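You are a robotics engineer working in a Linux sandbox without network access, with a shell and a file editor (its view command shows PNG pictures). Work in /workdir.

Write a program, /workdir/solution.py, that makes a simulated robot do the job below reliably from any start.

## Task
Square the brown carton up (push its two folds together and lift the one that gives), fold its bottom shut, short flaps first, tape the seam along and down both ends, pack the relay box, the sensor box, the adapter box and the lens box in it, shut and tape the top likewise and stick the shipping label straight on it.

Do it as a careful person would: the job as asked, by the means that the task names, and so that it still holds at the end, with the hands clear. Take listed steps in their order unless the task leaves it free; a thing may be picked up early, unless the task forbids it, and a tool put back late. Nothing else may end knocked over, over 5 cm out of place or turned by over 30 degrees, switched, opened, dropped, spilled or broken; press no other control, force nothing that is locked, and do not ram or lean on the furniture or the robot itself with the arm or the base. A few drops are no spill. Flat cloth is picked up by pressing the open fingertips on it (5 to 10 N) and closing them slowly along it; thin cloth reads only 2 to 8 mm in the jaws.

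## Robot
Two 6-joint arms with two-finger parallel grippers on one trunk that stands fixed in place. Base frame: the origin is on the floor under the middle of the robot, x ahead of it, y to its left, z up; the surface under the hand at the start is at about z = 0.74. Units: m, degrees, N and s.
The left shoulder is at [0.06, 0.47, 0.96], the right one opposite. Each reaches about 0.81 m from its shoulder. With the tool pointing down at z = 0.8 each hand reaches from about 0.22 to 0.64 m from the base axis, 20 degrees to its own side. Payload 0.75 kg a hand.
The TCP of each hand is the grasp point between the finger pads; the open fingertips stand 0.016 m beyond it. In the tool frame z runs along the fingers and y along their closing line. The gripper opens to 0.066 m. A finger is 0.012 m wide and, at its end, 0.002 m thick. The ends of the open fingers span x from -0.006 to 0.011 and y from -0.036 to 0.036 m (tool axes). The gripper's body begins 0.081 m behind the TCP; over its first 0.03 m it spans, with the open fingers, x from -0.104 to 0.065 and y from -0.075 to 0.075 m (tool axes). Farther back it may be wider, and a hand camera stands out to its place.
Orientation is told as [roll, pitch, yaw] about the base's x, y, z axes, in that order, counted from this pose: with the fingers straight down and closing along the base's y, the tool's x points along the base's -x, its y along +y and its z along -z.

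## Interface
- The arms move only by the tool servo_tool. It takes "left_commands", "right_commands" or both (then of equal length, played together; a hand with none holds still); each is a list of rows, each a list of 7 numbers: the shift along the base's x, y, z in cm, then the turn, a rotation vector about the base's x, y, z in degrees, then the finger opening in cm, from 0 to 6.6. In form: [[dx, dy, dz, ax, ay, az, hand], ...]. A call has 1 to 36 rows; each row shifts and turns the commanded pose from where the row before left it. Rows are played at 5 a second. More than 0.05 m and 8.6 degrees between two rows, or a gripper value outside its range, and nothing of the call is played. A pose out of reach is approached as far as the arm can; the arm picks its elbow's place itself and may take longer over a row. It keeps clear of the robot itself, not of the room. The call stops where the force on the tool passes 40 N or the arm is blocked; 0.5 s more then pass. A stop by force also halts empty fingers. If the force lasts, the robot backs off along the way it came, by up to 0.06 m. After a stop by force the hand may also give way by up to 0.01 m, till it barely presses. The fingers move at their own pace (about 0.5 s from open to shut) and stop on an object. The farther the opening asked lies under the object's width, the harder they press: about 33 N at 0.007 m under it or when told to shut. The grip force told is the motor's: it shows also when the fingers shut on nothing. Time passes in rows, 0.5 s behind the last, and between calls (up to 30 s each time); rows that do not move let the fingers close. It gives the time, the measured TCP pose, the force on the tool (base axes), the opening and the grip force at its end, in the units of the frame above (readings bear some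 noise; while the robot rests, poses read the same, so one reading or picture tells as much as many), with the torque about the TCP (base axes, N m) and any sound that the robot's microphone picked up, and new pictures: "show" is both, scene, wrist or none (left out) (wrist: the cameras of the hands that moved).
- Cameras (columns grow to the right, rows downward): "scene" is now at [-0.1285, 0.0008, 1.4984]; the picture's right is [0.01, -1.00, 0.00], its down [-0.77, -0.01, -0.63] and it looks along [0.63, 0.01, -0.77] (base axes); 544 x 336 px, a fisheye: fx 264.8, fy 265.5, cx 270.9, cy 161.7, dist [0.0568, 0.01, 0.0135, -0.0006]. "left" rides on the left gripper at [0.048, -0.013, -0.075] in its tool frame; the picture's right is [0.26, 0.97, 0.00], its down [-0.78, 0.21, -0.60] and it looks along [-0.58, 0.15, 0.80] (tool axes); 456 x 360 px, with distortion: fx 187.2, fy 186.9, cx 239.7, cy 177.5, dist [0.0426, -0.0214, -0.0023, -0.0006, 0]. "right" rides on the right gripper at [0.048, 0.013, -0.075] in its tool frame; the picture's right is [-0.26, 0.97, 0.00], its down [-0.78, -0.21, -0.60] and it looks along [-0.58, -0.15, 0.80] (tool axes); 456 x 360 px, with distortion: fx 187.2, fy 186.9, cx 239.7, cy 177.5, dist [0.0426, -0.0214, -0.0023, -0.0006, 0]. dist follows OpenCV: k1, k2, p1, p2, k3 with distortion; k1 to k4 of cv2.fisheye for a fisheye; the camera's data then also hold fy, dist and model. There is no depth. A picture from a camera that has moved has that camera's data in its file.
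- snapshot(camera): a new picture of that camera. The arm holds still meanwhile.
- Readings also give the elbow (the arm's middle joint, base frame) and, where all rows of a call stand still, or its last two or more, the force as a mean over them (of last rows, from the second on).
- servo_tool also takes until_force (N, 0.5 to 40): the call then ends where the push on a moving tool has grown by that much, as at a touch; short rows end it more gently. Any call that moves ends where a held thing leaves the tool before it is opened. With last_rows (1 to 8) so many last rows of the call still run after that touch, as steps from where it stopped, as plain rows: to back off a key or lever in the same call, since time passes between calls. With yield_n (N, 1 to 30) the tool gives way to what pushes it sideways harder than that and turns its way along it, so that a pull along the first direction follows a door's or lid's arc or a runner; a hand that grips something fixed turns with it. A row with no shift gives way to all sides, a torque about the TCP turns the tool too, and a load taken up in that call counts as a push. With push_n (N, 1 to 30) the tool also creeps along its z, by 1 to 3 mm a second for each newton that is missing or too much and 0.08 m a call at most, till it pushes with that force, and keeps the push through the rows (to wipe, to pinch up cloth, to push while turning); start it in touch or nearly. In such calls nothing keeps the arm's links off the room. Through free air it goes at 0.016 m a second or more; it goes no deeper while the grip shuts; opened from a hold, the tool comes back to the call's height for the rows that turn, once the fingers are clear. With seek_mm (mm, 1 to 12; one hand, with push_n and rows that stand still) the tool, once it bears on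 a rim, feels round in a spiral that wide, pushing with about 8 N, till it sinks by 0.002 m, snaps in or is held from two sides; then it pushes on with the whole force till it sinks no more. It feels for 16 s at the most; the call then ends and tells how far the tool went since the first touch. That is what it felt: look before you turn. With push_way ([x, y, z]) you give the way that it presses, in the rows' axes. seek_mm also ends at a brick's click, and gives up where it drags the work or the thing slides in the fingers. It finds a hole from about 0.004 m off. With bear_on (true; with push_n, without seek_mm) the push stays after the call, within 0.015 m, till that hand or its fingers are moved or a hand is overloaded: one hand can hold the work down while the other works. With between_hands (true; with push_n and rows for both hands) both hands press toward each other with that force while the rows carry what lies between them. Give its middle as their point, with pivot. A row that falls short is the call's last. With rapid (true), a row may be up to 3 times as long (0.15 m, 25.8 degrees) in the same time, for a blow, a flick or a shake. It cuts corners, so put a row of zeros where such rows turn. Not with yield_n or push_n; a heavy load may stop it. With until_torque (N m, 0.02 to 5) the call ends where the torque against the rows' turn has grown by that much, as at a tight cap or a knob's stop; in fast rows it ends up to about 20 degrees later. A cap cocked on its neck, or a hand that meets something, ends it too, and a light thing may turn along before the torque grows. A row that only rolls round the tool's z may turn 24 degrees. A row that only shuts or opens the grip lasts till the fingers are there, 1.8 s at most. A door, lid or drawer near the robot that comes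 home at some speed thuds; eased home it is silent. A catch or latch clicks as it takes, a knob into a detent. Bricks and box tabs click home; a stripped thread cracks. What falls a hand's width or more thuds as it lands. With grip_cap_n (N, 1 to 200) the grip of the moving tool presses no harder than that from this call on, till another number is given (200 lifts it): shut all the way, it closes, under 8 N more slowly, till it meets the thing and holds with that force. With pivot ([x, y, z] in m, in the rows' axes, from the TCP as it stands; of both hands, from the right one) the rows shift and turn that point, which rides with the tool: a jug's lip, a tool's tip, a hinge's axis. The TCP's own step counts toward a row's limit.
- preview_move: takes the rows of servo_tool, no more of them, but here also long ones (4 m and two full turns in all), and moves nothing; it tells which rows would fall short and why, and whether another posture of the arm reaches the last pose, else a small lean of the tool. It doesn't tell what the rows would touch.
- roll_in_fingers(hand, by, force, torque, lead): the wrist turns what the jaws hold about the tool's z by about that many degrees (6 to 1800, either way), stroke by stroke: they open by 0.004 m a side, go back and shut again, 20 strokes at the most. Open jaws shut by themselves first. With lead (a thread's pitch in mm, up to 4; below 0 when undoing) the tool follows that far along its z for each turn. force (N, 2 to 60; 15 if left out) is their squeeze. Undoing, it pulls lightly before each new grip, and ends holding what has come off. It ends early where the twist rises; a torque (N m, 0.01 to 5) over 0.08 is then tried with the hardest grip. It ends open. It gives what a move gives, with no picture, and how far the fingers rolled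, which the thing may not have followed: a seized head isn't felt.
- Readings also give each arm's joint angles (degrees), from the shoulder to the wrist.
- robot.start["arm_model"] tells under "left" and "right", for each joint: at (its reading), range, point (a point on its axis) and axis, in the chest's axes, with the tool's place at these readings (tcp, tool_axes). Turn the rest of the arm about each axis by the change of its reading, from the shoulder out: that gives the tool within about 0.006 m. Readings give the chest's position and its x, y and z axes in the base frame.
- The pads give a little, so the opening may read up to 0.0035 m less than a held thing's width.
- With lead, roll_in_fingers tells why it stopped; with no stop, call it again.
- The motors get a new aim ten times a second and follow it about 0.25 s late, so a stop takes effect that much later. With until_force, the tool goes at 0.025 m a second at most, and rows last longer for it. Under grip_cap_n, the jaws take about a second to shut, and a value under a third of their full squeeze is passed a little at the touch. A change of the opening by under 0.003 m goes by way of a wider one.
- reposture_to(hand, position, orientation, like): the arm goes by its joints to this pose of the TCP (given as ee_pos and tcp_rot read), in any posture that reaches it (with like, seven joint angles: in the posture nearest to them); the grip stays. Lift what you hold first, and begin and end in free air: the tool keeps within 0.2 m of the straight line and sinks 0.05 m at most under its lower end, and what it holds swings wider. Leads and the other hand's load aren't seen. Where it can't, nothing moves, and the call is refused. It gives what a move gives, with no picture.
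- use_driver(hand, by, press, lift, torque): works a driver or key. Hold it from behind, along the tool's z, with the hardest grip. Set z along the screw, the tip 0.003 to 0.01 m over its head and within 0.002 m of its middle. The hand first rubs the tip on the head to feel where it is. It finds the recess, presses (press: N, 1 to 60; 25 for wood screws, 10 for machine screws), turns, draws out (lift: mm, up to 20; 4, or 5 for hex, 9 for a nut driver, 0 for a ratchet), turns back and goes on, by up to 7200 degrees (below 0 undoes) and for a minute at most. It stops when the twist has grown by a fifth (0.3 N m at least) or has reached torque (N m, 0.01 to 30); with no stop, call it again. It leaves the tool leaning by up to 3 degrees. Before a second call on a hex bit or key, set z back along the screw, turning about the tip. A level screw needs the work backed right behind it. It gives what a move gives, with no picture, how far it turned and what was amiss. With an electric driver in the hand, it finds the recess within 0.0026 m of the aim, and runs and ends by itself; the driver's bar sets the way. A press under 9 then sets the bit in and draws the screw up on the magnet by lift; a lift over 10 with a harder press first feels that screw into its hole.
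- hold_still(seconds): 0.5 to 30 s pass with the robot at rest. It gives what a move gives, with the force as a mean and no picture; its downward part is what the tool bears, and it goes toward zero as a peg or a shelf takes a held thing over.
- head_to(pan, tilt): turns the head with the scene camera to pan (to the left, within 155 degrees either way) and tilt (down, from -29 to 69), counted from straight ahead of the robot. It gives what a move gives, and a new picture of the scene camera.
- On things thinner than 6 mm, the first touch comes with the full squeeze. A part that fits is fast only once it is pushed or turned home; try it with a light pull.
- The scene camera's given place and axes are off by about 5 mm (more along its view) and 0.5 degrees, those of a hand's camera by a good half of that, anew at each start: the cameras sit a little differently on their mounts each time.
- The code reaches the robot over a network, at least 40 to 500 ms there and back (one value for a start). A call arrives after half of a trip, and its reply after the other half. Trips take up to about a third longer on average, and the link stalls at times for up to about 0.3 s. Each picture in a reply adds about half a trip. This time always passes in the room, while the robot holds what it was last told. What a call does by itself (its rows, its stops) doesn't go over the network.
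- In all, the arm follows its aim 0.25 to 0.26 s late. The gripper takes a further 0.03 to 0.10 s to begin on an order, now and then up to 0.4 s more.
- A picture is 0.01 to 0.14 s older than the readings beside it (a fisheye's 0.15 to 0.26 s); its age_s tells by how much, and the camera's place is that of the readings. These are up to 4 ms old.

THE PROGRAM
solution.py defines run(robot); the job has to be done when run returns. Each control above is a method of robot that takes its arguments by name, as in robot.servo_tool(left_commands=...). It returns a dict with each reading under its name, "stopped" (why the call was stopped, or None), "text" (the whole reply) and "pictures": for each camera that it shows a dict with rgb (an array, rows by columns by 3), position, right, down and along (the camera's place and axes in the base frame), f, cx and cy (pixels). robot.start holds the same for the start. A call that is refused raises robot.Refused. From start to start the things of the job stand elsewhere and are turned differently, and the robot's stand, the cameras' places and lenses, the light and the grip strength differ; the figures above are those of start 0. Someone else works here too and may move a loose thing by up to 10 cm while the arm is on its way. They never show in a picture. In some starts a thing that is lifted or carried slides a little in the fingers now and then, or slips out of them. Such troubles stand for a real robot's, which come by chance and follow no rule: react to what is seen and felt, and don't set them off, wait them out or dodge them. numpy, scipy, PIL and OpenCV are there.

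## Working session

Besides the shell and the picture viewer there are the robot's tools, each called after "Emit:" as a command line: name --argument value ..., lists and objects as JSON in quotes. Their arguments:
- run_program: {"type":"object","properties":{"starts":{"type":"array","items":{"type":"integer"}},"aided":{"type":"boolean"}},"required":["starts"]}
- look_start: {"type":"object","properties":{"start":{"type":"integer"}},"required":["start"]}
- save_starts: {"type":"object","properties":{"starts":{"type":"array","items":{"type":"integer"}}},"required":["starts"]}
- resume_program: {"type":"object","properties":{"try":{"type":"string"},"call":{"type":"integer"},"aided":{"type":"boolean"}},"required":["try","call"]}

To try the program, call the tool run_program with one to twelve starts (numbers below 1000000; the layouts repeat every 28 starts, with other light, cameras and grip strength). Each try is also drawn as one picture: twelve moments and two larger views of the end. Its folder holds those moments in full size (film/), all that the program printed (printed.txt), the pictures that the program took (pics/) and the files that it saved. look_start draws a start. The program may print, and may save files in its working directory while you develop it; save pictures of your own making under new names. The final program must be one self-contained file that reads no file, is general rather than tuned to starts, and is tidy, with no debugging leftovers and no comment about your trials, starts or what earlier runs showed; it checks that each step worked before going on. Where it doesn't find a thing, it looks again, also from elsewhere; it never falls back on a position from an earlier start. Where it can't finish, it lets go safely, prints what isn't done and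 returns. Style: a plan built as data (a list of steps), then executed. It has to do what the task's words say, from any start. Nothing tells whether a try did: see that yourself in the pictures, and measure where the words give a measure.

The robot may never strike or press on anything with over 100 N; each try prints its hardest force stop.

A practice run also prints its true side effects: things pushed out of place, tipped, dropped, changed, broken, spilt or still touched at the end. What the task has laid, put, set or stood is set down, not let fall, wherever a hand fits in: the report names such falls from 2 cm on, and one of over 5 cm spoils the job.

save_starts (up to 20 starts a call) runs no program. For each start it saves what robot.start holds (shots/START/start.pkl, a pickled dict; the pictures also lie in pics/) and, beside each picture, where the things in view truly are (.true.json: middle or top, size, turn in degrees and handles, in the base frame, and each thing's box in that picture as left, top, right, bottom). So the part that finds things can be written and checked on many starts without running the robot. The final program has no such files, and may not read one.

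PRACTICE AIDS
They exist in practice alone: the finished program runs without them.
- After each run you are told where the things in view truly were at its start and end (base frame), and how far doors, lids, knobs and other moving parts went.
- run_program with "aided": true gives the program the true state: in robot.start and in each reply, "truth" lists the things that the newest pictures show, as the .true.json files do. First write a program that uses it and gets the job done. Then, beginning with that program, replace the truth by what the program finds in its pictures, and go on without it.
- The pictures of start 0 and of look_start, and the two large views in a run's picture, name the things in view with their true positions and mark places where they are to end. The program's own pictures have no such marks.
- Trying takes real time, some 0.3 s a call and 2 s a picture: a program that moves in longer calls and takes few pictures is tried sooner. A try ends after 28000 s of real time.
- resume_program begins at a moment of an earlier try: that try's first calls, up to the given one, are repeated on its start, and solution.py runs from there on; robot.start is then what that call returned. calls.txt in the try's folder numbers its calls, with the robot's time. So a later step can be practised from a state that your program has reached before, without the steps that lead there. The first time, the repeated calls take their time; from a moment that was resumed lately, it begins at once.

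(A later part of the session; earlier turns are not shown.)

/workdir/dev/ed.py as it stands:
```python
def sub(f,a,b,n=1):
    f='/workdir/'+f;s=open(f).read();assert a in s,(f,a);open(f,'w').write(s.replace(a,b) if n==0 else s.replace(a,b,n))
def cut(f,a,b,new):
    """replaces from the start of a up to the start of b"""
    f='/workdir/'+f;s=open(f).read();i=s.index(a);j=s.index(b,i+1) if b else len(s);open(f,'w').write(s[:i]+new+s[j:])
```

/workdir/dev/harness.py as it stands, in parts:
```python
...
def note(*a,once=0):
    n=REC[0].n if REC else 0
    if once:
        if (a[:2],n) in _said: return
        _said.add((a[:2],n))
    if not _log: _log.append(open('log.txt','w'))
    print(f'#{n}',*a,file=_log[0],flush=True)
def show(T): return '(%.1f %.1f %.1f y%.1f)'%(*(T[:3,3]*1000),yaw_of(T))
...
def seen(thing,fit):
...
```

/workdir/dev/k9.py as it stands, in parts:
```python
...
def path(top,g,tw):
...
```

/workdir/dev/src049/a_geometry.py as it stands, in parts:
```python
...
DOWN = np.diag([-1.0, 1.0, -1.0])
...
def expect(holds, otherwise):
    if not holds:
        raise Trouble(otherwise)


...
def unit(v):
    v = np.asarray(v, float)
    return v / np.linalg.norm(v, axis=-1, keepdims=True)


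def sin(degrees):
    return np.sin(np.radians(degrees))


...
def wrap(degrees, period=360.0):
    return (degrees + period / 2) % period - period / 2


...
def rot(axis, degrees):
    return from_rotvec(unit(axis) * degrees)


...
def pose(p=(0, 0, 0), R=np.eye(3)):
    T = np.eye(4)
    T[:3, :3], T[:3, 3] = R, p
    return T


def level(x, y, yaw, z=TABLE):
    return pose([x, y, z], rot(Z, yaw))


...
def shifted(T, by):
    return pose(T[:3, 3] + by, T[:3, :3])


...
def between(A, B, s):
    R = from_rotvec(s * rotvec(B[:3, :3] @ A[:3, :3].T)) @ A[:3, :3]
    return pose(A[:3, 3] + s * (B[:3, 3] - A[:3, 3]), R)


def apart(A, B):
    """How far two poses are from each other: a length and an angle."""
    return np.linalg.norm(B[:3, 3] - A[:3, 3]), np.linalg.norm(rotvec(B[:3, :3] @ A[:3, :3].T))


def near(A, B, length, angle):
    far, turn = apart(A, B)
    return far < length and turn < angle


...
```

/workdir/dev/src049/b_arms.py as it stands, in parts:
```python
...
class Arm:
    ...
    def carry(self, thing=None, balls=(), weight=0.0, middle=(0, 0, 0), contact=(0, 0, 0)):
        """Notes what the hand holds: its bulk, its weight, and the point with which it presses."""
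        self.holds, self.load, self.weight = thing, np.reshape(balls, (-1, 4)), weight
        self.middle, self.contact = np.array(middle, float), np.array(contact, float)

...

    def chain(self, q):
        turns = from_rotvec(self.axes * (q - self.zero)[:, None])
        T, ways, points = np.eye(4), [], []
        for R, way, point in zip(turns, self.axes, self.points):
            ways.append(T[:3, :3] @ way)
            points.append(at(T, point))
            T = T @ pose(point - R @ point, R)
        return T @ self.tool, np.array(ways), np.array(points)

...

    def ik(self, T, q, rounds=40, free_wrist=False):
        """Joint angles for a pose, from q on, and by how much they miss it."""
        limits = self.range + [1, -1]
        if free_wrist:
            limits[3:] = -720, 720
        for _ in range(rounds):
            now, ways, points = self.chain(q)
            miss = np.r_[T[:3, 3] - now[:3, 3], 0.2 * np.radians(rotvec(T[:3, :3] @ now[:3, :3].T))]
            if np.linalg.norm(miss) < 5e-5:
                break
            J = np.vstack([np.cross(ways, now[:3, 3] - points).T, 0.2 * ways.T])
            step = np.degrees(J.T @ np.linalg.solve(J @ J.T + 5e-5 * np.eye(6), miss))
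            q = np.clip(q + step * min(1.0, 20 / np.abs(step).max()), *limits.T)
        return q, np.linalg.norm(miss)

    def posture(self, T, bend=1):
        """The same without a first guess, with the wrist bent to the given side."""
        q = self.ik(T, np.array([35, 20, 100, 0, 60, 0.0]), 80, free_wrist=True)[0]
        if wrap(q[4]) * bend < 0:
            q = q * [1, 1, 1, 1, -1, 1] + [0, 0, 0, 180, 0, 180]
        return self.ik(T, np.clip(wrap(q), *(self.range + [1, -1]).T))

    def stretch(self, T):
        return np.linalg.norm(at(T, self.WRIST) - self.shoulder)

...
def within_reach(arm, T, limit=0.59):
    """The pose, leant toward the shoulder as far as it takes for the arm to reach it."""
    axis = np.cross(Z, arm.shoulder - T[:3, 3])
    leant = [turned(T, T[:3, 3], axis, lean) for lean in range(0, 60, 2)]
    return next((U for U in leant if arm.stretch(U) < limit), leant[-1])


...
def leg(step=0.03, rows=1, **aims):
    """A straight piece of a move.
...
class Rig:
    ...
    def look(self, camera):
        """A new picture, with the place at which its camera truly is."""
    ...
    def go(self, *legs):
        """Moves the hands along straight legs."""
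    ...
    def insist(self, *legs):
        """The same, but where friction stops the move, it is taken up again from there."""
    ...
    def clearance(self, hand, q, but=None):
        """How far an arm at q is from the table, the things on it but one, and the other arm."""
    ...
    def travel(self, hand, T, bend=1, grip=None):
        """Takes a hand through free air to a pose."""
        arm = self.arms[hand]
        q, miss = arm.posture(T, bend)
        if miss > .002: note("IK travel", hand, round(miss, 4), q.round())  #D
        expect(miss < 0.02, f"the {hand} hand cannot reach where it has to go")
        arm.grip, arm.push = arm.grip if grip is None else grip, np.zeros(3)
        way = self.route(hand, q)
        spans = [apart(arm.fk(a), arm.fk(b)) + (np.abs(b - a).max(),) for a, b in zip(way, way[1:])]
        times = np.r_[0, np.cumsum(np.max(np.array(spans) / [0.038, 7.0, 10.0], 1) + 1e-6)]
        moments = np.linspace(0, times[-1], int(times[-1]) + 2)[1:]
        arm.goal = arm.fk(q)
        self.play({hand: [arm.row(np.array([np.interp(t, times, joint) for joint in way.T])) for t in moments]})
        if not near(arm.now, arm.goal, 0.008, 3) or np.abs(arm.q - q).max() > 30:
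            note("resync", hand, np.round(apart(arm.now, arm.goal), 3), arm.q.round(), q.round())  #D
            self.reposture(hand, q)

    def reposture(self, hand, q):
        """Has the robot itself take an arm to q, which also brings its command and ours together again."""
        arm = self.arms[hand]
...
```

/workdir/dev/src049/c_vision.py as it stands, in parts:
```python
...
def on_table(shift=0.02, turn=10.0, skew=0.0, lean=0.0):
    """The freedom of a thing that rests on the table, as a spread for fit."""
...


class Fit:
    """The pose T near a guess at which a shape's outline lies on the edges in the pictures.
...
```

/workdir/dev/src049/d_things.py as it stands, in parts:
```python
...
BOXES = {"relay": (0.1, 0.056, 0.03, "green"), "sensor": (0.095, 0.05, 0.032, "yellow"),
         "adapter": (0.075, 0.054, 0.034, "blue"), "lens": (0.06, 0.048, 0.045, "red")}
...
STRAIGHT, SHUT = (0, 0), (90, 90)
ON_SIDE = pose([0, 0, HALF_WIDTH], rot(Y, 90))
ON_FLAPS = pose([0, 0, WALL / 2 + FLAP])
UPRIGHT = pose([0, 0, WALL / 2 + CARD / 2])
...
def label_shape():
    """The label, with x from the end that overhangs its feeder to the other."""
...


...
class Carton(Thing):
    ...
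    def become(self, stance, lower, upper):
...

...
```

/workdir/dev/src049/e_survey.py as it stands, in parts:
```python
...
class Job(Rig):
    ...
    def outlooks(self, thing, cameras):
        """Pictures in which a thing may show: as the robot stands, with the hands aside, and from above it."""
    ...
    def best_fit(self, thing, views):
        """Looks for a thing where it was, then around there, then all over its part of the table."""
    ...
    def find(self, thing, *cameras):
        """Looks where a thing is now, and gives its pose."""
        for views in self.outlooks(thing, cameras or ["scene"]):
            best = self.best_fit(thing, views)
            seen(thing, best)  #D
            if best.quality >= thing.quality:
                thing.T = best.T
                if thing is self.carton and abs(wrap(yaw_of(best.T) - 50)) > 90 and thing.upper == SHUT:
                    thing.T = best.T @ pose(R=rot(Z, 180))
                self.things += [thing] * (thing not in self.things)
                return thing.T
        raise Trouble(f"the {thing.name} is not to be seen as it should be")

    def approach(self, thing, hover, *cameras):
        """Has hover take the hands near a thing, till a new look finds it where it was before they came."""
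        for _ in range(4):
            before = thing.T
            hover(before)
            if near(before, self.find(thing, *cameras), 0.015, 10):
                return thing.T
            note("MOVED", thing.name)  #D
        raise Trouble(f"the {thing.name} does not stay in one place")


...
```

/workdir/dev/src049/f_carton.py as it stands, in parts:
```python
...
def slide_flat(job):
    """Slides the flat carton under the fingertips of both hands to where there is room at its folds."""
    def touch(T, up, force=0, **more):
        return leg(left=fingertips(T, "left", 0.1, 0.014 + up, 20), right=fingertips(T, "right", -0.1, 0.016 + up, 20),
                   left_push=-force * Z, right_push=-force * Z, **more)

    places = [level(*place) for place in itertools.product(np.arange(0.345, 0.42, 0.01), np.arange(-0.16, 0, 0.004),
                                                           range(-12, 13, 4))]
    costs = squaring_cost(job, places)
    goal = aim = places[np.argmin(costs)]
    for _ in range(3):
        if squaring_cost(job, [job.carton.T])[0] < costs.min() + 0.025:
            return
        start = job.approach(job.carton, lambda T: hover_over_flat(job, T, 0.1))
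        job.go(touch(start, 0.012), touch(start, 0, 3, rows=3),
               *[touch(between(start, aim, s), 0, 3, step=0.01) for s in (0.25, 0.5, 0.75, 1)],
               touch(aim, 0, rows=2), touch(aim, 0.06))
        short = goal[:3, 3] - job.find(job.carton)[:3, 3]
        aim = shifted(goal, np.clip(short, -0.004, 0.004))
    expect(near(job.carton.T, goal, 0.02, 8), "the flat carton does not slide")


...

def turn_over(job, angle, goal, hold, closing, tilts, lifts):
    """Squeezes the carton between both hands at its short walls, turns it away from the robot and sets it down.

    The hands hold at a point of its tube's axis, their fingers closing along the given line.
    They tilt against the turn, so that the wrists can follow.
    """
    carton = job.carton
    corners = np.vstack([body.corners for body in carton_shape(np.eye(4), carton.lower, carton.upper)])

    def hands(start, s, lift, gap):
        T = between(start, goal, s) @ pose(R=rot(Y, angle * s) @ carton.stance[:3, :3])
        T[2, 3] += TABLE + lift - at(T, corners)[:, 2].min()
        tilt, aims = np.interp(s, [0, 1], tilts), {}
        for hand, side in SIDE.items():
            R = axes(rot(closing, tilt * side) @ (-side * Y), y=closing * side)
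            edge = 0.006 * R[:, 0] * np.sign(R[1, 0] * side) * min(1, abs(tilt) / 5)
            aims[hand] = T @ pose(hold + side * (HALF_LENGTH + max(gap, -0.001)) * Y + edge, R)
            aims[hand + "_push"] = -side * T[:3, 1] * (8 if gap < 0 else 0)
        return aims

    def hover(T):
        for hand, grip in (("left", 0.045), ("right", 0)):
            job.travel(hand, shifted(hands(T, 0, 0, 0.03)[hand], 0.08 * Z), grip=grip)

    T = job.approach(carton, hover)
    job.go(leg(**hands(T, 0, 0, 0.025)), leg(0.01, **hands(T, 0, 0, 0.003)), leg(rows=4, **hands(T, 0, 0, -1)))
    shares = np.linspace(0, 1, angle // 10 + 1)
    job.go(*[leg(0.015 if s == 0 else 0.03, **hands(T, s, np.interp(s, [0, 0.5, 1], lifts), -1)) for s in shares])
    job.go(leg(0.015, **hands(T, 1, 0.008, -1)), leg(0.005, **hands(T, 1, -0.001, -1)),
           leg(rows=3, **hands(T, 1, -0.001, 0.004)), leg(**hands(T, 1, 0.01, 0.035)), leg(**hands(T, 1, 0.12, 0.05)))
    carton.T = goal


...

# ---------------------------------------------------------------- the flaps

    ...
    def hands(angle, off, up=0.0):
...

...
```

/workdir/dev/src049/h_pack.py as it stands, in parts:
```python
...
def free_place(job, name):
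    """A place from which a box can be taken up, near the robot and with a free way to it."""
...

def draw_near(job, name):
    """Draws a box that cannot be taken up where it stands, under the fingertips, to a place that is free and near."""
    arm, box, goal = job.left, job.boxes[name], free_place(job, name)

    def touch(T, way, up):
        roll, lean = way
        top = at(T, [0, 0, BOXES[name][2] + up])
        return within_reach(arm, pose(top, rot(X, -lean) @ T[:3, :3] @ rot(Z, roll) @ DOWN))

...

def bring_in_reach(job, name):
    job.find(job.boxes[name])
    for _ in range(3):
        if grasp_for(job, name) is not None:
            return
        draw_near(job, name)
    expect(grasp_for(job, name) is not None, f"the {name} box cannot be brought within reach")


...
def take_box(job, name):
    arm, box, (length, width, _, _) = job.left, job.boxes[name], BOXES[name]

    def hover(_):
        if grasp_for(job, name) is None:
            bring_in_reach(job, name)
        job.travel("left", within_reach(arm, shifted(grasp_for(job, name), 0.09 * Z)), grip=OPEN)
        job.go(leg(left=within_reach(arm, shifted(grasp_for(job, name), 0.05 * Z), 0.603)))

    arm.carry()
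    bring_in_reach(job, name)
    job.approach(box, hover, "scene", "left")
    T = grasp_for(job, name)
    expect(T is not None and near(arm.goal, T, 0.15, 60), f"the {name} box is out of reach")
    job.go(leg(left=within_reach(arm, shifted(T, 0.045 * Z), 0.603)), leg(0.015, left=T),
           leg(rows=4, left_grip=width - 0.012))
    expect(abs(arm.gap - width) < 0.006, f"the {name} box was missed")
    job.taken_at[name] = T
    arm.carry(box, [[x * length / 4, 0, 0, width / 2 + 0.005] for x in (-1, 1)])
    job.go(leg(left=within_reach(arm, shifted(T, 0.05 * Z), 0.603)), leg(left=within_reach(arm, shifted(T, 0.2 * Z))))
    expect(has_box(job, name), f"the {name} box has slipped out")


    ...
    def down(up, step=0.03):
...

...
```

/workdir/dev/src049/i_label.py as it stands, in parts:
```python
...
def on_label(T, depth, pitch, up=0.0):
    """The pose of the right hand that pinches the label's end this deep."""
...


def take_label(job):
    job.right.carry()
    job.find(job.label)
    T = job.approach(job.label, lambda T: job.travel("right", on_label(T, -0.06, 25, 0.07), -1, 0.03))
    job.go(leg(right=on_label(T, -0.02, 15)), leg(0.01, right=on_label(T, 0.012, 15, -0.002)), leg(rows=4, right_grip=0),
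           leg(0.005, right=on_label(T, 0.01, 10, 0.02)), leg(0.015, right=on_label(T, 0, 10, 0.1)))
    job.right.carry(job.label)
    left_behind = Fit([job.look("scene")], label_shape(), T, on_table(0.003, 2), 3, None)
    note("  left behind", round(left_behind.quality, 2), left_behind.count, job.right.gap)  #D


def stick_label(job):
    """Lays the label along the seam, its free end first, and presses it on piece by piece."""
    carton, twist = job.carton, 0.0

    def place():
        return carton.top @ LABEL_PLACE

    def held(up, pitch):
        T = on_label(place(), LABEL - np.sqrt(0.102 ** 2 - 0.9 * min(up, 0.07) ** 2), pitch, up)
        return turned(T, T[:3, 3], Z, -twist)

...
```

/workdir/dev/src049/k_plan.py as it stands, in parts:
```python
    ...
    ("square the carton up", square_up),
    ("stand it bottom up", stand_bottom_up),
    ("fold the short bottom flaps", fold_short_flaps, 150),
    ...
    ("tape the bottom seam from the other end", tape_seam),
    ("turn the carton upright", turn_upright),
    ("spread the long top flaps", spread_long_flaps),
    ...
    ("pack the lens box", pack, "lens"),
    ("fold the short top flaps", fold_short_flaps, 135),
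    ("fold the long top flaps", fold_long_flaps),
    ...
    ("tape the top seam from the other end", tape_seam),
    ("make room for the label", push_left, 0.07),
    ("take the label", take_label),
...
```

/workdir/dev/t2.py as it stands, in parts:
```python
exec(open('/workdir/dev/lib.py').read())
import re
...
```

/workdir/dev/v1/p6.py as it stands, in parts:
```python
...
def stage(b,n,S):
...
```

```bash
cd /workdir && grep -h "left behind" runs/04[7-9]_*/log.txt | awk '{print $4,$5,$6}' | tr '\n' ';'; echo; for d in runs/049_*; do echo $d $(grep -A8 "== make room" $d/log.txt | grep "see carton" | tail -1 | cut -c1-50) $(grep -A3 "== take the label" $d/log.txt | grep "see label" | head -1| cut -c1-50); done; cat dev/dry.py; ls shots | tr '\n' ' '
```

```text
0.0 0 0.0;0.03 1 0.0;0.8 41 0.0;0.0 0 0.0;0.0 0 0.0;0.06 2 0.0;0.0 0 0.0002;0.0 0 0.0003;
runs/049_start0 #405 see carton (339.1 60.8 740.0 y19.2) q0.96 n #400 see label (628.8 -143.8 815.0 y11.9) q0.88
runs/049_start1 #395 see carton (341.9 59.2 740.0 y16.3) q0.96 n #390 see label (631.7 -107.0 815.0 y9.5) q0.90 n
runs/049_start10
runs/049_start13 #420 see carton (342.9 59.8 740.0 y19.2) q0.97 n #421 see label (615.6 -75.0 815.0 y-14.4) q1.00
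runs/049_start15
runs/049_start16 #408 see carton (347.0 60.0 740.0 y19.5) q0.95 n #403 see label (659.4 -131.4 815.0 y-3.2) q0.88
runs/049_start2 #422 see carton (333.9 57.7 740.0 y18.7) q0.98 n #417 see label (646.4 -130.4 815.0 y16.4) q0.92
runs/049_start3 #397 see carton (339.7 61.3 740.0 y19.6) q0.94 n #392 see label (637.4 -108.5 815.0 y10.7) q0.91
runs/049_start7 #404 see carton (339.1 57.3 740.0 y17.5) q0.97 n #405 see label (624.9 -58.6 815.0 y-3.1) q1.00 n
runs/049_start9 #388 see carton (338.7 57.4 740.0 y17.2) q0.94 n #383 see label (618.4 -110.8 815.0 y20.2) q0.91
"""dry run of solution.py with a perfect robot and no vision"""
import os,sys,pickle,json,numpy as np
os.makedirs('/tmp/dry',exist_ok=True);os.chdir('/tmp/dry')
G={};exec(compile(open('/workdir/solution.py').read(),'/workdir/solution.py','exec'),G);globals().update(G)
ST=(sys.argv[1:] or [22])[0]
NOISE=float((sys.argv[2:] or [0])[0]);RNG=np.random.default_rng(int(ST));RIG=[];_i=Rig.__init__
def init(s,r): RIG.append(s);_i(s,r)
Rig.__init__=init
TR={}
for c in('scene','left','right'):
    for t in json.load(open(f'/workdir/shots/{ST}/pics/000_{c}.true.json'))['things']: TR.setdefault(t['name'],t)
def find(s,thing,*c):
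    if thing not in s.things:
        t=TR.get({'tape gun':'red tape gun','label':'shipping label','carton':'brown carton'}.get(thing.name,thing.name))
        if t:
            T=level(*t['centre'][:2],t['yaw']+90*(thing.name in('label','carton')),thing.T[2,3])
            thing.T=T@pose({'carton':[0,-.075,0],'tape gun':[.1415,-.0495,0]}.get(thing.name,[0,0,0]))
        s.things.append(thing)
    elif thing.name=='carton' and thing.stance is None and len(s.things)>1: pl=[level(x,y,0) for x in(.36,.385) for y in np.arange(-.16,0,.004)];thing.T=pl[np.argmin(squaring_cost(s,pl))]
    elif thing.name=='carton' and NOISE: thing.T=thing.T@level(*RNG.uniform(-1,1,3)*[.012,.012,5]*NOISE,0)
    return thing.T
Job.find=find;Job.approach=lambda s,t,h,*c:(h(t.T),t.T)[1]
G['adjust']=lambda *a:1
G['expect']=lambda ok,w: ok or ('reach' in w and note('EXPECT',w))
G['check_gun']=lambda job:0;G['inner_edge']=lambda a,T:[0,0,1];G['has_gun']=lambda j:j.right.holds is j.gun;G['sample']=lambda im,p:np.zeros(len(p));G['tape_seen']=G['flaps_seen']=G['seen']=G['in_hand']=G['packed']=lambda *a:0;G['has_box']=lambda j,n:j.left.holds is j.boxes[n];G['has_opened']=lambda *a:1
class FF:
    def __init__(s,v,sh,T,*a,**k): s.T=T;s.quality=1;s.count=1;s.lean=0
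G['Fit']=G['locate']=FF
Rig.heard=lambda s,w:True
class Fake:
    Refused=KeyError
    def __init__(s): s.start=pickle.load(open('/workdir/shots/%s/start.pkl'%ST,'rb'));s.t=0
    def __getattr__(s,name):
        def call(**kw):
            s.t+=.8+.2*len(kw.get('left_commands') or kw.get('right_commands') or [])+kw.get('seconds',0)
            r=dict(stopped=None,text='',pictures=s.start['pictures'],clock=s.t)
            for h,A in RIG[0].arms.items():
                q=A.aim-A.offset;T=A.fk(q)@pose(-TIP)
                r[h+'_ee_pos']=T[:3,3];r[h+'_tcp_rot']=Rotation.from_matrix(T[:3,:3]@DOWN).as_euler('xyz',degrees=True);r[h+'_joint angles']=np.insert(q,2,0);r[h+'_finger_gap']=A.grip
            return r
        return call
class V: share=lambda *a:0;saturation=0;project=lambda s,p:p
Rig.look=lambda s,c:V()
try: G['run'](Fake())
finally: sys.stdout.write(''.join(l for l in open('log.txt') if not any(k in l for k in(' wall ',' tape [',' press ',' middle ','grips'))))
0 1 10 11 12 13 14 15 16 17 18 19 2 20 21 22 23 24 25 26 27 3 4 5 6 7 8 9 
```

```bash
cd /workdir && for d in runs/049_*; do echo $d; awk '/== stand it|== turn the carton upright|== fold the short top/{p=1;print;next} / == /{p=0} p&&/see carton/' $d/log.txt | cut -c1-62 | awk '/==/{printf "%s | ", l; l=""; next} {l=$4" "$5" "$7} END{print l}'; grep "  draw" $d/log.txt | cut -c1-120; done
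```

```text
runs/049_start0
 | (365.5 -49.0 y8.8) | (352.3 -20.8 y14.5) | (354.1 -17.1 y14.9)
#246   draw (597.2 230.8 740.0 y-27.6) (340.0 190.0 740.0 y0.0) (0, 20) 0.054
#254   draw (641.5 61.2 740.0 y-84.1) (460.0 190.0 740.0 y0.0) (0, 40) 0.031
runs/049_start1
 | (369.7 -48.1 y9.0) | (356.2 -20.6 y14.7) | (359.1 -20.2 y17.2)
#236   draw (607.1 210.8 740.0 y-6.2) (340.0 190.0 740.0 y-0.0) (90, 20) 0.044
#244   draw (650.8 122.8 740.0 y-81.0) (460.0 190.0 740.0 y0.0) (180, 40) 0.031
runs/049_start10
 | (367.2 -46.5 y10.8) | (354.6 -19.4 y11.4)
runs/049_start13
 | (367.2 -46.1 y11.5) | (354.9 -18.5 y16.0) | (353.3 -16.7 y17.2)
#235   draw (627.8 208.9 740.0 y-10.0) (340.0 190.0 740.0 y-0.0) (0, 20) 0.052
#244   draw (618.4 88.0 740.0 y65.3) (460.0 210.0 740.0 y0.0) (90, 20) 0.042
#275   draw (580.9 106.3 740.0 y61.1) (460.0 210.0 740.0 y0.0) (0, 20) 0.036
runs/049_start15
 | (356.2 -46.0 y12.0) | (306.8 -34.6 y21.1)
runs/049_start16
 | (366.3 -46.7 y8.5) | (354.5 -21.0 y15.0) | (357.6 -17.4 y15.4)
#238   draw (636.2 220.6 740.0 y11.4) (340.0 190.0 740.0 y0.0) (0, 20) 0.053
#249   draw (465.5 204.9 740.0 y14.7) (340.0 190.0 740.0 y-0.0) (90, 40) 0.043
#257   draw (621.2 103.2 740.0 y80.7) (460.0 190.0 740.0 y0.0) (0, 40) 0.031
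runs/049_start2
 | (369.1 -48.4 y9.9) | (357.5 -20.5 y15.5) | (362.5 -17.4 y16.4)
#239   draw (641.3 169.9 740.0 y1.9) (340.0 190.0 740.0 y0.0) (90, 20) 0.049
#253   draw (607.2 64.9 740.0 y80.8) (460.0 190.0 740.0 y0.0) (0, 40) 0.031
runs/049_start3
 | (368.1 -48.6 y9.1) | (353.1 -22.1 y14.9) | (352.6 -20.9 y17.0)
#237   draw (603.2 227.4 740.0 y1.6) (340.0 190.0 740.0 y0.0) (90, 20) 0.039
#245   draw (622.5 136.1 740.0 y-71.1) (460.0 190.0 740.0 y0.0) (270, 40) 0.031
runs/049_start7
 | (368.7 -49.0 y9.3) | (356.1 -22.7 y14.8) | (362.6 -19.9 y15.5)
#244   draw (692.0 207.9 740.0 y-23.8) (340.0 190.0 740.0 y0.0) (90, 20) 0.049
#252   draw (620.7 82.0 740.0 y-73.7) (460.0 190.0 740.0 y0.0) (0, 20) 0.033
runs/049_start9
 | (366.4 -49.7 y10.6) | (355.3 -22.2 y15.2) | (357.2 -19.3 y16.1)
#235   draw (650.9 202.8 740.0 y19.7) (340.0 210.0 740.0 y0.0) (90, 20) 0.049
```

```bash
cd /workdir && cat > /tmp/p1.py <<'EOF'
import sys; sys.path.insert(0,'/workdir/dev')
from ed import *
# arms
sub('src/b_arms.py',"        limits = self.range + [1, -1]\n","        limits = self.limits()\n")
sub('src/b_arms.py',"np.clip(wrap(q), *(self.range + [1, -1]).T)","np.clip(wrap(q), *self.limits().T)")
sub('src/b_arms.py',"    def ik(self, T","""    def limits(self):
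        return self.range + self.offset[:, None] + [1.5, -1.5]

    def ik(self, T""")
sub('src/b_arms.py',"    def chain(self, q):","""    def trim(self, slack):
        \"\"\"Has the next move make up for what the hand, in free air, is off its goal by more than the slack.\"\"\"
        off = self.now[:3, 3] - self.goal[:3, 3]
        if np.abs(off).max() > .0035: note("  trim", self.name, (off * 1000).round(1))  #D
        self.command = shifted(self.command, off - np.clip(off, -slack, slack))

    def chain(self, q):""")
sub('src/b_arms.py',"            self.reposture(hand, q)\n","            self.reposture(hand, q)\n        else:\n            arm.trim(0.003)\n")
# survey
cut('src/e_survey.py',"        for views in self.outlooks(thing, cameras or","                thing.T = best.T\n","""        for number, views in enumerate(self.outlooks(thing, cameras or ["scene"])):
            best = self.best_fit(thing, views)
            seen(thing, best)  #D
            surprise = number == 0 and thing in self.things and apart(best.T, thing.T)[0] > 0.03
            if best.quality >= thing.quality + 0.25 * surprise:
""")
cut('src/e_survey.py',"            if near(before, self.find(thing","            note(\"MOVED\"","""            goals = [arm.goal for arm in self.arms.values()]
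            if near(before, self.find(thing, *cameras), 0.015, 10):
                if any(arm.goal is not goal for arm, goal in zip(self.arms.values(), goals)):
                    hover(thing.T)
                return thing.T
""")
# carton
cut('src/f_carton.py',"def turn_over(","    corners = np.vstack",'''def carry(job, goal, angle, hold, closing, tilts, lifts, stage):
    """Squeezes the carton between both hands at its short walls, turns it away from the robot and sets it down.

    The hands hold at a point of its tube's axis, their fingers closing along the given line.
    They tilt against the turn, so that the wrists can follow. The carton ends in the given stage.
    """
    carton, stance = job.carton, job.carton.stance[:3, :3]
''')
sub('src/f_carton.py',"rot(Y, angle * s) @ carton.stance[:3, :3])","rot(Y, angle * s) @ stance)")
sub('src/f_carton.py',"(8 if gap < 0 else 0)","(9.5 if gap < 0 else 0)")
cut('src/f_carton.py',"    shares = np.linspace(0, 1, angle // 10 + 1)","# ---------------------------------------------------------------- the flaps",'''    shares = np.linspace(0, 1, max(angle // 10, 8) + 1)
    job.go(*[leg(0.015 if s == 0 else 0.03, **hands(T, s, np.interp(s, [0, 0.5, 1], lifts), -1)) for s in shares])
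    carton.T = goal
    carton.become(*stage)
    with contextlib.suppress(Stopped):
        job.go(leg(0.015, **hands(T, 1, min(0.008, lifts[2]), -1)), leg(0.005, **hands(T, 1, -0.001, -1)))
    job.insist(leg(rows=3, **hands(T, 1, 0, 0.004)), leg(**hands(T, 1, 0.01, 0.035)), leg(**hands(T, 1, 0.12, 0.05)))


def set_straight(job, goal):
    """Shifts the standing carton to its place, if it is well off it."""
    carton = job.carton
    for _ in range(2):
        if not near(job.find(carton), goal, 0.02, 8):
            note("SET STRAIGHT")  #D
            carry(job, goal, 0, 0.015 * Z, X, (42, 42), (0.002,) * 3, (carton.stance, carton.lower, carton.upper))
        else:
            return
    expect(near(job.find(carton), goal, 0.03, 12), "the carton does not come to its place")


def stand_bottom_up(job, place):
    if job.carton.stance is ON_SIDE:
        carry(job, level(*place), 90, -0.015 * Z, Z, (30, 0), (0.015, 0.015, 0.015), (ON_FLAPS, STRAIGHT, STRAIGHT))
    set_straight(job, level(*place))


def turn_upright(job, place):
    if job.carton.stance is ON_FLAPS:
        carry(job, level(*place), 180, -0.028 * Z, X, (42, -42), (0.03, 0.08, 0.03), (UPRIGHT, SHUT, STRAIGHT))
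    set_straight(job, level(*place))


''')
sub('src/k_plan.py','stand_bottom_up),','stand_bottom_up, (0.36, -0.05, 10)),')
sub('src/k_plan.py','turn_upright),','turn_upright, (0.355, -0.02, 14)),')
sub('src/k_plan.py','    ("fold the short top flaps"','    ("set the carton straight", set_straight, level(0.355, -0.02, 14)),\n    ("fold the short top flaps"')
sub('src/k_plan.py','stand_bottom_up, (0.36','stand_bottom_up, level(0.36')
sub('src/k_plan.py','turn_upright, (0.355','turn_upright, level(0.355')
sub('src/f_carton.py','level(*place)','place',0)
# packing
cut('src/h_pack.py',"def draw_near(","def bring_in_reach(",'''def stroke(job, name, goal):
    """The poses in which the fingertips, side by side on a box, draw it to a goal with the most room for the arm."""
    arm, box, shares = job.left, job.boxes[name], np.linspace(0, 1, 9)
    back = 0.005 * unit(box.T[:3, 3] - goal[:3, 3] + 1e-6 * X)

    def touch(share, roll, lean):
        height = BOXES[name][2] + 0.005 * abs(sin(lean))
        return shifted(between(box.T, goal, share) @ pose(height * Z, rot(Z, roll) @ rot(Y, lean) @ DOWN), back)

    def room(share, roll, lean):
        T = shifted(touch(share, roll, lean), 0.02 * Z)
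        if arm.stretch(T) > 0.59:
            return -1, lean
        q, miss = arm.posture(T)
        return -1 if miss > 0.001 or abs(q[5]) > 160 else job.clearance("left", q, box) - 0.0003 * abs(lean), lean

    def follows(poses):
        q = arm.posture(poses[0])[0]
        for T in poses:
            q, miss = arm.ik(T, q)
            if miss > 0.001 or job.clearance("left", q, box) < 0.005:
                return False
        return True

    ways = []
    for roll in range(0, 360, 30):
        rooms, leans = zip(*[max(room(share, roll, lean) for lean in range(-48, 49, 12)) for share in (0, 1)])
        ways.append((min(rooms), [touch(s, roll, np.interp(s, [0, 1], leans)) for s in shares], roll, leans))
    note("  ways", [(round(w[0], 3), w[2], w[3]) for w in sorted(ways, key=lambda way: -way[0]) if w[0] > 0 and follows(w[1])][:3])  #D
    strokes = [way[1] for way in sorted(ways, key=lambda way: -way[0]) if way[0] > 0]
    expect(strokes, f"the {name} box is out of reach")
    return next(filter(follows, strokes), strokes[0])


def draw_near(job, name):
    """Draws a box that cannot be taken up where it stands, under the fingertips, to a place that is free and near."""
    arm, box, goal, poses = job.left, job.boxes[name], None, []

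    def hover(_):
        nonlocal goal, poses
        goal = free_place(job, name)
        poses = stroke(job, name, goal)
        job.travel("left", within_reach(arm, shifted(poses[0], 0.08 * Z)))
        job.go(leg(left=within_reach(arm, shifted(poses[0], 0.035 * Z), 0.6)))

    arm.grip = 0.028
    job.find(box)
    planned = box.T
    job.approach(box, hover, "scene", "left")
    note("  draw", show(box.T), show(goal))  #D
    arm.trim(0.001)
    job.go(leg(left=shifted(poses[0], 0.015 * Z)), leg(rows=3, left=shifted(poses[0], 0.002 * Z), left_push=-3.5 * Z),
           *[leg(0.015, left=shifted(T, 0.002 * Z), left_push=-3.5 * Z) for T in poses[1:]],
           leg(rows=2, left=shifted(poses[-1], 0.004 * Z)), leg(left=shifted(poses[-1], 0.08 * Z)))
    box.T = goal
    job.find(box, "scene", "left")


''')
sub('src/h_pack.py',"    job.find(box)\n    planned = box.T\n","")
sub('src/h_pack.py',"""    job.go(leg(left=within_reach(arm, shifted(T, 0.045 * Z), 0.603)), leg(0.015, left=T),""","""    arm.trim(0.001)
    job.go(leg(left=within_reach(arm, shifted(T, 0.045 * Z), 0.603)), leg(0.015, left=T),""")
# label
cut('src/i_label.py',"def take_label(","def stick_label(",'''def take_label(job):
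    """Pinches the end of the label and peels it off, with the hand as level as the carton beside it allows."""
    def room(pitch):
        postures = [job.right.posture(on_label(T, depth, pitch), -1)[0] for depth in (-0.02, 0.012)]
        return min(0.012, *[job.clearance("right", q, job.label) for q in postures])

    job.right.carry()
    job.find(job.label)
    T = job.approach(job.label, lambda T: job.travel("right", on_label(T, -0.06, 30, 0.07), -1, 0.03))
    pitch = max((15, 20, 25, 30, 35), key=room)
    note("  pitch", pitch, [round(room(p), 3) for p in (15, 20, 25, 30, 35)])  #D
    job.go(leg(right=on_label(T, -0.02, pitch)), leg(0.01, right=on_label(T, 0.012, pitch, -0.002)),
           leg(rows=4, right_grip=0), leg(0.005, right=on_label(T, 0.01, pitch - 5, 0.02)),
           leg(0.015, right=on_label(T, 0, 10, 0.1)))
    left_behind = Fit([job.look("scene")], label_shape(), T, on_table(0.003, 2), 3, None)
    note("  left behind", round(left_behind.quality, 2), left_behind.count, job.right.gap)  #D
    expect(left_behind.quality < 0.55, "the label has stayed on its feeder")
    job.right.carry(job.label)


''')
sub('src/k_plan.py',"push_left, 0.07","push_left, 0.1")
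EOF
python3 /tmp/p1.py && sh dev/make.sh && for s in 13 7; do python3 dev/dry.py $s | grep -v " == \(cal\|find\|squ\|fold\|turn it\)" | cut -c1-170; done
```

```text
#4 route left 0 -15 0.003 [0.068 0.025]
#9 route left 0 -15 0.003 [0.096 0.01 ]
#10 route left 0 -15 0.003 [0.01  0.056]
#13 route right 0 -15 0.003 [0.017 0.034]
#4 route left 0 -15 0.003 [0.068 0.025]Traceback (most recent call last):
  File "/workdir/dev/dry.py", line 44, in <module>
    try: G['run'](Fake())
         ~~~~~~~~^^^^^^^^
  File "/workdir/solution.py", line 2024, in run
    def run(robot): _run(Rec(robot));note('END t=%.0f'%REC[0].clock,time.strftime('%X'))
                    ~~~~^^^^^^^^^^^^
  File "/workdir/solution.py", line 1952, in run
    if not attempt(job, step, *arguments):
           ~~~~~~~^^^^^^^^^^^^^^^^^^^^^^^
  File "/workdir/solution.py", line 1927, in attempt
    step(job, *arguments)
    ~~~~^^^^^^^^^^^^^^^^^
  File "/workdir/solution.py", line 1148, in square_up
    T = next((T for T in (open_flat(job, *way) for way in ways) if T is not None), None)
  File "/workdir/solution.py", line 1148, in <genexpr>
    T = next((T for T in (open_flat(job, *way) for way in ways) if T is not None), None)
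                         ^^^^^^^^^^^^^^^^^^^^^^^^^^^^^^^^^^^^^^
  File "/workdir/solution.py", line 1148, in <genexpr>
    T = next((T for T in (open_flat(job, *way) for way in ways) if T is not None), None)
                          ~~~~~~~~~^^^^^^^^^^^
  File "/workdir/solution.py", line 1070, in open_flat
    slide_flat(job)
    ~~~~~~~~~~^^^^^
  File "/workdir/solution.py", line 1011, in slide_flat
    costs = squaring_cost(job, places)
  File "/workdir/solution.py", line 997, in squaring_cost
    spots = np.array([at(T, points) for T in places])
                      ~~^^^^^^^^^^^
  File "/workdir/solution.py", line 95, in at
    return np.asarray(points, float) @ T[:3, :3].T + T[:3, 3]
                                       ~^^^^^^^^
TypeError: tuple indices must be integers or slices, not tuple
Traceback (most recent call last):
  File "/workdir/dev/dry.py", line 44, in <module>
    try: G['run'](Fake())
         ~~~~~~~~^^^^^^^^
  File "/workdir/solution.py", line 2024, in run
    def run(robot): _run(Rec(robot));note('END t=%.0f'%REC[0].clock,time.strftime('%X'))
                    ~~~~^^^^^^^^^^^^
  File "/workdir/solution.py", line 1952, in run
    if not attempt(job, step, *arguments):
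           ~~~~~~~^^^^^^^^^^^^^^^^^^^^^^^
  File "/workdir/solution.py", line 1927, in attempt
    step(job, *arguments)
    ~~~~^^^^^^^^^^^^^^^^^
  File "/workdir/solution.py", line 1148, in square_up
    T = next((T for T in (open_flat(job, *way) for way in ways) if T is not None), None)
  File "/workdir/solution.py", line 1148, in <genexpr>
    T = next((T for T in (open_flat(job, *way) for way in ways) if T is not None), None)
                         ^^^^^^^^^^^^^^^^^^^^^^^^^^^^^^^^^^^^^^
  File "/workdir/solution.py", line 1148, in <genexpr>
    T = next((T for T in (open_flat(job, *way) for way in ways) if T is not None), None)
                          ~~~~~~~~~^^^^^^^^^^^
  File "/workdir/solution.py", line 1070, in open_flat
    slide_flat(job)
    ~~~~~~~~~~^^^^^
  File "/workdir/solution.py", line 1011, in slide_flat
    costs = squaring_cost(job, places)
  File "/workdir/solution.py", line 997, in squaring_cost
    spots = np.array([at(T, points) for T in places])
                      ~~^^^^^^^^^^^
  File "/workdir/solution.py", line 95, in at
    return np.asarray(points, float) @ T[:3, :3].T + T[:3, 3]
                                       ~^^^^^^^^
TypeError: tuple indices must be integers or slices, not tuple
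```

```bash
cd /workdir && cat > /tmp/p2.py <<'EOF'
import sys; sys.path.insert(0,'/workdir/dev')
from ed import *
sub('src/f_carton.py',"places = [place for place in","places = [level(*place) for place in")
cut('src/h_pack.py',"def stroke(","def bring_in_reach(",'''def stroke(job, name, goal, roll, leans):
    """The poses in which the fingertips, side by side on a box and a little behind its middle, draw it to a goal."""
    start = job.boxes[name].T
    back = 0.005 * unit(start[:3, 3] - goal[:3, 3] + 1e-6 * X)
    return [shifted(between(start, goal, share), back)
            @ pose((BOXES[name][2] + 0.005 * abs(sin(lean))) * Z, rot(Z, roll) @ rot(Y, lean) @ DOWN)
            for share, lean in zip(np.linspace(0, 1, len(leans)), leans)]


def best_stroke(job, name, goal):
    """The roll and the leans of the hand that leave the arm most room on such a stroke."""
    arm, box, ways = job.left, job.boxes[name], []

    def room(end, roll, lean):
        T = shifted(stroke(job, name, goal, roll, (lean, lean))[end], 0.02 * Z)
        if arm.stretch(T) > 0.59:
            return -1, lean
        q, miss = arm.posture(T)
        return -1 if miss > 0.001 or abs(q[5]) > 160 else job.clearance("left", q, box) - 0.0003 * abs(lean), lean

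    def can_follow(way):
        poses = stroke(job, name, goal, *way)
        q = arm.posture(poses[0])[0]
        for T in poses:
            q, miss = arm.ik(T, q)
            if miss > 0.001 or job.clearance("left", q, box) < 0.005:
                return False
        return True

    for roll in range(0, 360, 30):
        rooms, leans = zip(*[max(room(end, roll, lean) for lean in range(-48, 49, 12)) for end in (0, 1)])
        ways.append((min(rooms), roll, np.linspace(*leans, 9)))
    note("  ways", [(round(float(w[0]), 3), w[1], int(w[2][0]), int(w[2][-1])) for w in sorted(ways, reverse=True) if w[0] > 0 and can_follow(w[1:])][:3])  #D
    ways = [way for least, *way in sorted(ways, reverse=True) if least > 0]
    expect(ways, f"the {name} box is out of reach")
    return next(filter(can_follow, ways), ways[0])


def draw_near(job, name):
    """Draws a box that cannot be taken up where it stands, under the fingertips, to a place that is free and near."""
    arm, box, goal, way = job.left, job.boxes[name], None, None

    def hover(_):
        nonlocal goal, way
        goal = free_place(job, name)
        way = best_stroke(job, name, goal)
        first = stroke(job, name, goal, *way)[0]
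        job.travel("left", within_reach(arm, shifted(first, 0.08 * Z)), grip=0.028)
        job.go(leg(left=within_reach(arm, shifted(first, 0.035 * Z), 0.6)))

    job.approach(box, hover, "scene", "left")
    poses = stroke(job, name, goal, *way)
    note("  draw", show(box.T), show(goal))  #D
    arm.trim(0.001)
    job.go(leg(left=shifted(poses[0], 0.015 * Z)), leg(rows=3, left=shifted(poses[0], 0.002 * Z), left_push=-3.5 * Z),
           *[leg(0.015, left=shifted(T, 0.002 * Z), left_push=-3.5 * Z) for T in poses[1:]],
           leg(rows=2, left=shifted(poses[-1], 0.004 * Z)), leg(left=shifted(poses[-1], 0.08 * Z)))
    box.T = goal
    job.find(box, "scene", "left")


''')
EOF
python3 /tmp/p2.py && sh dev/make.sh && for s in 13 7; do python3 dev/dry.py $s 2>&1 | grep -v " == \(cal\|find\|squ\|fold\|turn it\)" | cut -c1-170; done
```

```text
/workdir/solution.py:364: UserWarning: Gimbal lock detected. Setting third angle to zero since it is not possible to uniquely determine all angles.
  reply = self.take(self.robot.servo_tool(**commands))
The carton is packed, taped and labelled.
#4 route left 0 -15 0.003 [0.068 0.025]
#9 route left 0 -15 0.003 [0.096 0.01 ]
#10 route left 0 -15 0.003 [0.01  0.056]
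#13 route right 0 -15 0.003 [0.017 0.034]
#36   93: 
#40   lean 0
#40 == stand it bottom up t=132 19:30:38
#41 route right 0 -15 0.006 [0.042 0.029]
#46 route left 0 -15 0.003 [0.047 0.023]
#47 route right 0 -15 0.003 [0.047 0.023]
#51 route left 8 -15 0.011 [0.043 0.059]
#61   steady [0.     0.0048]
#63 == tape the bottom seam from one end t=206 19:30:39
#65   light gap 0.019 0.1
#84 == turn the carton a quarter round t=273 19:30:39
#85 route right 0 -15 0.008 [0.079 0.044]
#98 == tape the bottom seam from the other end t=313 19:30:39
#100   light gap 0.019 0.1
#121 == turn the carton upright t=384 19:30:40
#128 == spread the long top flaps t=409 19:30:40
#134 == pack the relay box t=429 19:30:40
#138 route left 8 0 0.004 [0.051 0.026]
#142   packed (0.0 0.0 0.0 y-0.0) 1 None
#142 == pack the sensor box t=449 19:30:41
#142 route left 0 -30 0.014 [0.054 0.048]
#146 route left 8 0 0.007 [0.089 0.029]
#150   packed (0.0 0.0 0.0 y-0.0) 1 None
#150 == draw the lens box near t=471 19:30:41
#150   ways [(0.045, 120, 24, 12), (0.044, 300, -24, -24), (0.039, 330, -12, -24)]
#150 route left 0 -15 0.004 [0.05  0.078]
#152   draw (628.0 215.0 740.0 y-10.0) (340.0 190.0 740.0 y0.0)
#153 == pack the adapter box t=483 19:30:42
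#153   ways [(0.044, 240, 36, 24), (0.044, 60, -36, -36), (0.014, 90, -36, -36)]
#153 route left 0 -15 0.023 [0.046 0.049]
#155   draw (620.0 94.0 740.0 y-114.0) (460.0 210.0 740.0 y-180.0)
#160 route left 8 0 0.003 [0.055 0.025]
#164   packed (0.0 0.0 0.0 y-0.0) 1 None
#164 == pack the lens box t=513 19:30:42
#164 route left 0 -30 0.007 [0.047 0.032]
#172   packed (0.0 0.0 0.0 y-0.0) 1 None
#172 == set the carton straight t=533 19:30:43
#172 route left 0 -30 0.003 [0.065 0.023]
#187   steady [0.     0.0086]
#189 == tape the top seam from one end t=596 19:30:43
#191   light gap 0.019 0.1
#210 == turn the carton a quarter round t=662 19:30:43
#211 route right 0 -15 0.01 [0.059 0.044]
#224 == tape the top seam from the other end t=703 19:30:44
#226   light gap 0.019 0.1
#229 route right 8 0 0.036 [0.094 0.058]
#247 == make room for the label t=774 19:30:44
#250 == take the label t=785 19:30:45
#251   pitch 30 [np.float64(-0.026), np.float64(-0.012), np.float64(0.001), 0.012, 0.012]
#252   left behind 1 1 0
#252 == stick the label on t=793 19:30:45
#255 label (304.3 83.5 896.0 y107.0) 1 twist 0.0 None None
#260 == look at the label t=820 19:30:45
#261 label on (0.0 0.0 0.0 y0.0) 1
#261 == clear the hands t=825 19:30:45
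#262 END t=826 19:30:45
/workdir/solution.py:364: UserWarning: Gimbal lock detected. Setting third angle to zero since it is not possible to uniquely determine all angles.
  reply = self.take(self.robot.servo_tool(**commands))
The carton is packed, taped and labelled.
#4 route left 0 -15 0.003 [0.068 0.025]
#33   93: 
#37   lean 0
#37 == stand it bottom up t=125 19:30:49
#38 route right 0 -15 0.007 [0.042 0.029]
#43 route left 0 -15 0.003 [0.047 0.023]
#44 route right 0 -15 0.003 [0.047 0.023]
#48 route left 8 -15 0.011 [0.043 0.059]
#58   steady [0.     0.0048]
#60 == tape the bottom seam from one end t=199 19:30:50
#62   light gap 0.019 0.1
#63 IK right 0.0022 [  19.   26.   65.   -1.   79. -174.]
#75 IK travel right 0.0035 [  19.   32.   54.   -0.   90. -174.]
#76 IK right 0.0021 [  19.   32.   63.   -0.   80. -174.]
#77 IK right 0.0021 [  19.   31.   76.   -1.   67. -174.]
#81 == turn the carton a quarter round t=267 19:30:52
#82 route right 0 -15 0.008 [0.079 0.044]
#95 == tape the bottom seam from the other end t=307 19:30:53
#97   light gap 0.019 0.1
#98 IK right 0.0022 [  19.   26.   65.   -1.   79. -174.]
#112 IK travel right 0.0035 [  19.   32.   54.   -0.   90. -174.]
#113 IK right 0.0021 [  19.   32.   63.   -0.   80. -174.]
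#114 IK right 0.0021 [  19.   31.   76.   -1.   67. -174.]
#118 == turn the carton upright t=379 19:30:54
#125 == spread the long top flaps t=404 19:30:55
#131 == pack the relay box t=424 19:30:55
#135 route left 8 0 0.004 [0.047 0.026]
#139   packed (0.0 0.0 0.0 y-0.0) 1 None
#139 == pack the sensor box t=444 19:30:56
#139 route left 0 -30 0.01 [0.054 0.038]
#143 route left 8 0 0.007 [0.082 0.029]
#147   packed (0.0 0.0 0.0 y-0.0) 1 None
#147 == draw the lens box near t=467 19:30:56
#147   ways [(0.059, 60, -12, 24), (0.046, 120, 12, 12), (0.044, 300, -12, -24)]
#147 route left 0 -15 0.005 [0.05 0.07]
#149   draw (599.0 230.0 740.0 y-23.0) (340.0 190.0 740.0 y-0.0)
#150 == pack the adapter box t=480 19:30:58
#150   ways [(0.033, 30, -36, 24), (0.028, 0, -48, 24), (0.009, 60, -36, 24)]
#150 route left 0 -15 0.031 [0.066 0.053]
#152   draw (622.0 83.0 740.0 y-74.0) (460.0 210.0 740.0 y0.0)
#157 route left 8 0 0.003 [0.055 0.025]
#161   packed (0.0 0.0 0.0 y-0.0) 1 None
#161 == pack the lens box t=511 19:31:00
#161 route left 0 -30 0.007 [0.047 0.032]
#169   packed (0.0 0.0 0.0 y-0.0) 1 None
#169 == set the carton straight t=532 19:31:00
#169 route left 0 -30 0.003 [0.065 0.023]
#184   steady [0.     0.0086]
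#186 == tape the top seam from one end t=595 19:31:01
#188   light gap 0.019 0.1
#189 IK right 0.0022 [  19.   26.   65.   -1.   79. -174.]
#201 IK travel right 0.0035 [  19.   32.   54.   -0.   90. -174.]
#202 IK right 0.0021 [  19.   32.   63.   -0.   80. -174.]
#203 IK right 0.0021 [  19.   31.   76.   -1.   67. -174.]
#207 == turn the carton a quarter round t=662 19:31:01
#208 route right 0 -15 0.01 [0.066 0.044]
#221 == tape the top seam from the other end t=703 19:31:01
#223   light gap 0.019 0.1
#224 IK right 0.0022 [  19.   26.   65.   -1.   79. -174.]
#238 IK travel right 0.0035 [  19.   32.   54.   -0.   90. -174.]
#239 IK right 0.0021 [  19.   32.   63.   -0.   80. -174.]
#240 IK right 0.0021 [  19.   31.   76.   -1.   67. -174.]
#244 == make room for the label t=774 19:31:02
#247 == take the label t=785 19:31:02
#248   pitch 30 [np.float64(-0.016), np.float64(-0.009), np.float64(0.001), 0.012, 0.012]
#249   left behind 1 1 0
#249 == stick the label on t=794 19:31:02
#252 label (304.3 83.5 896.0 y107.0) 1 twist 0.0 None None
#257 == look at the label t=820 19:31:02
#258 label on (0.0 0.0 0.0 y0.0) 1
#258 == clear the hands t=825 19:31:02
#259 END t=826 19:31:02
```

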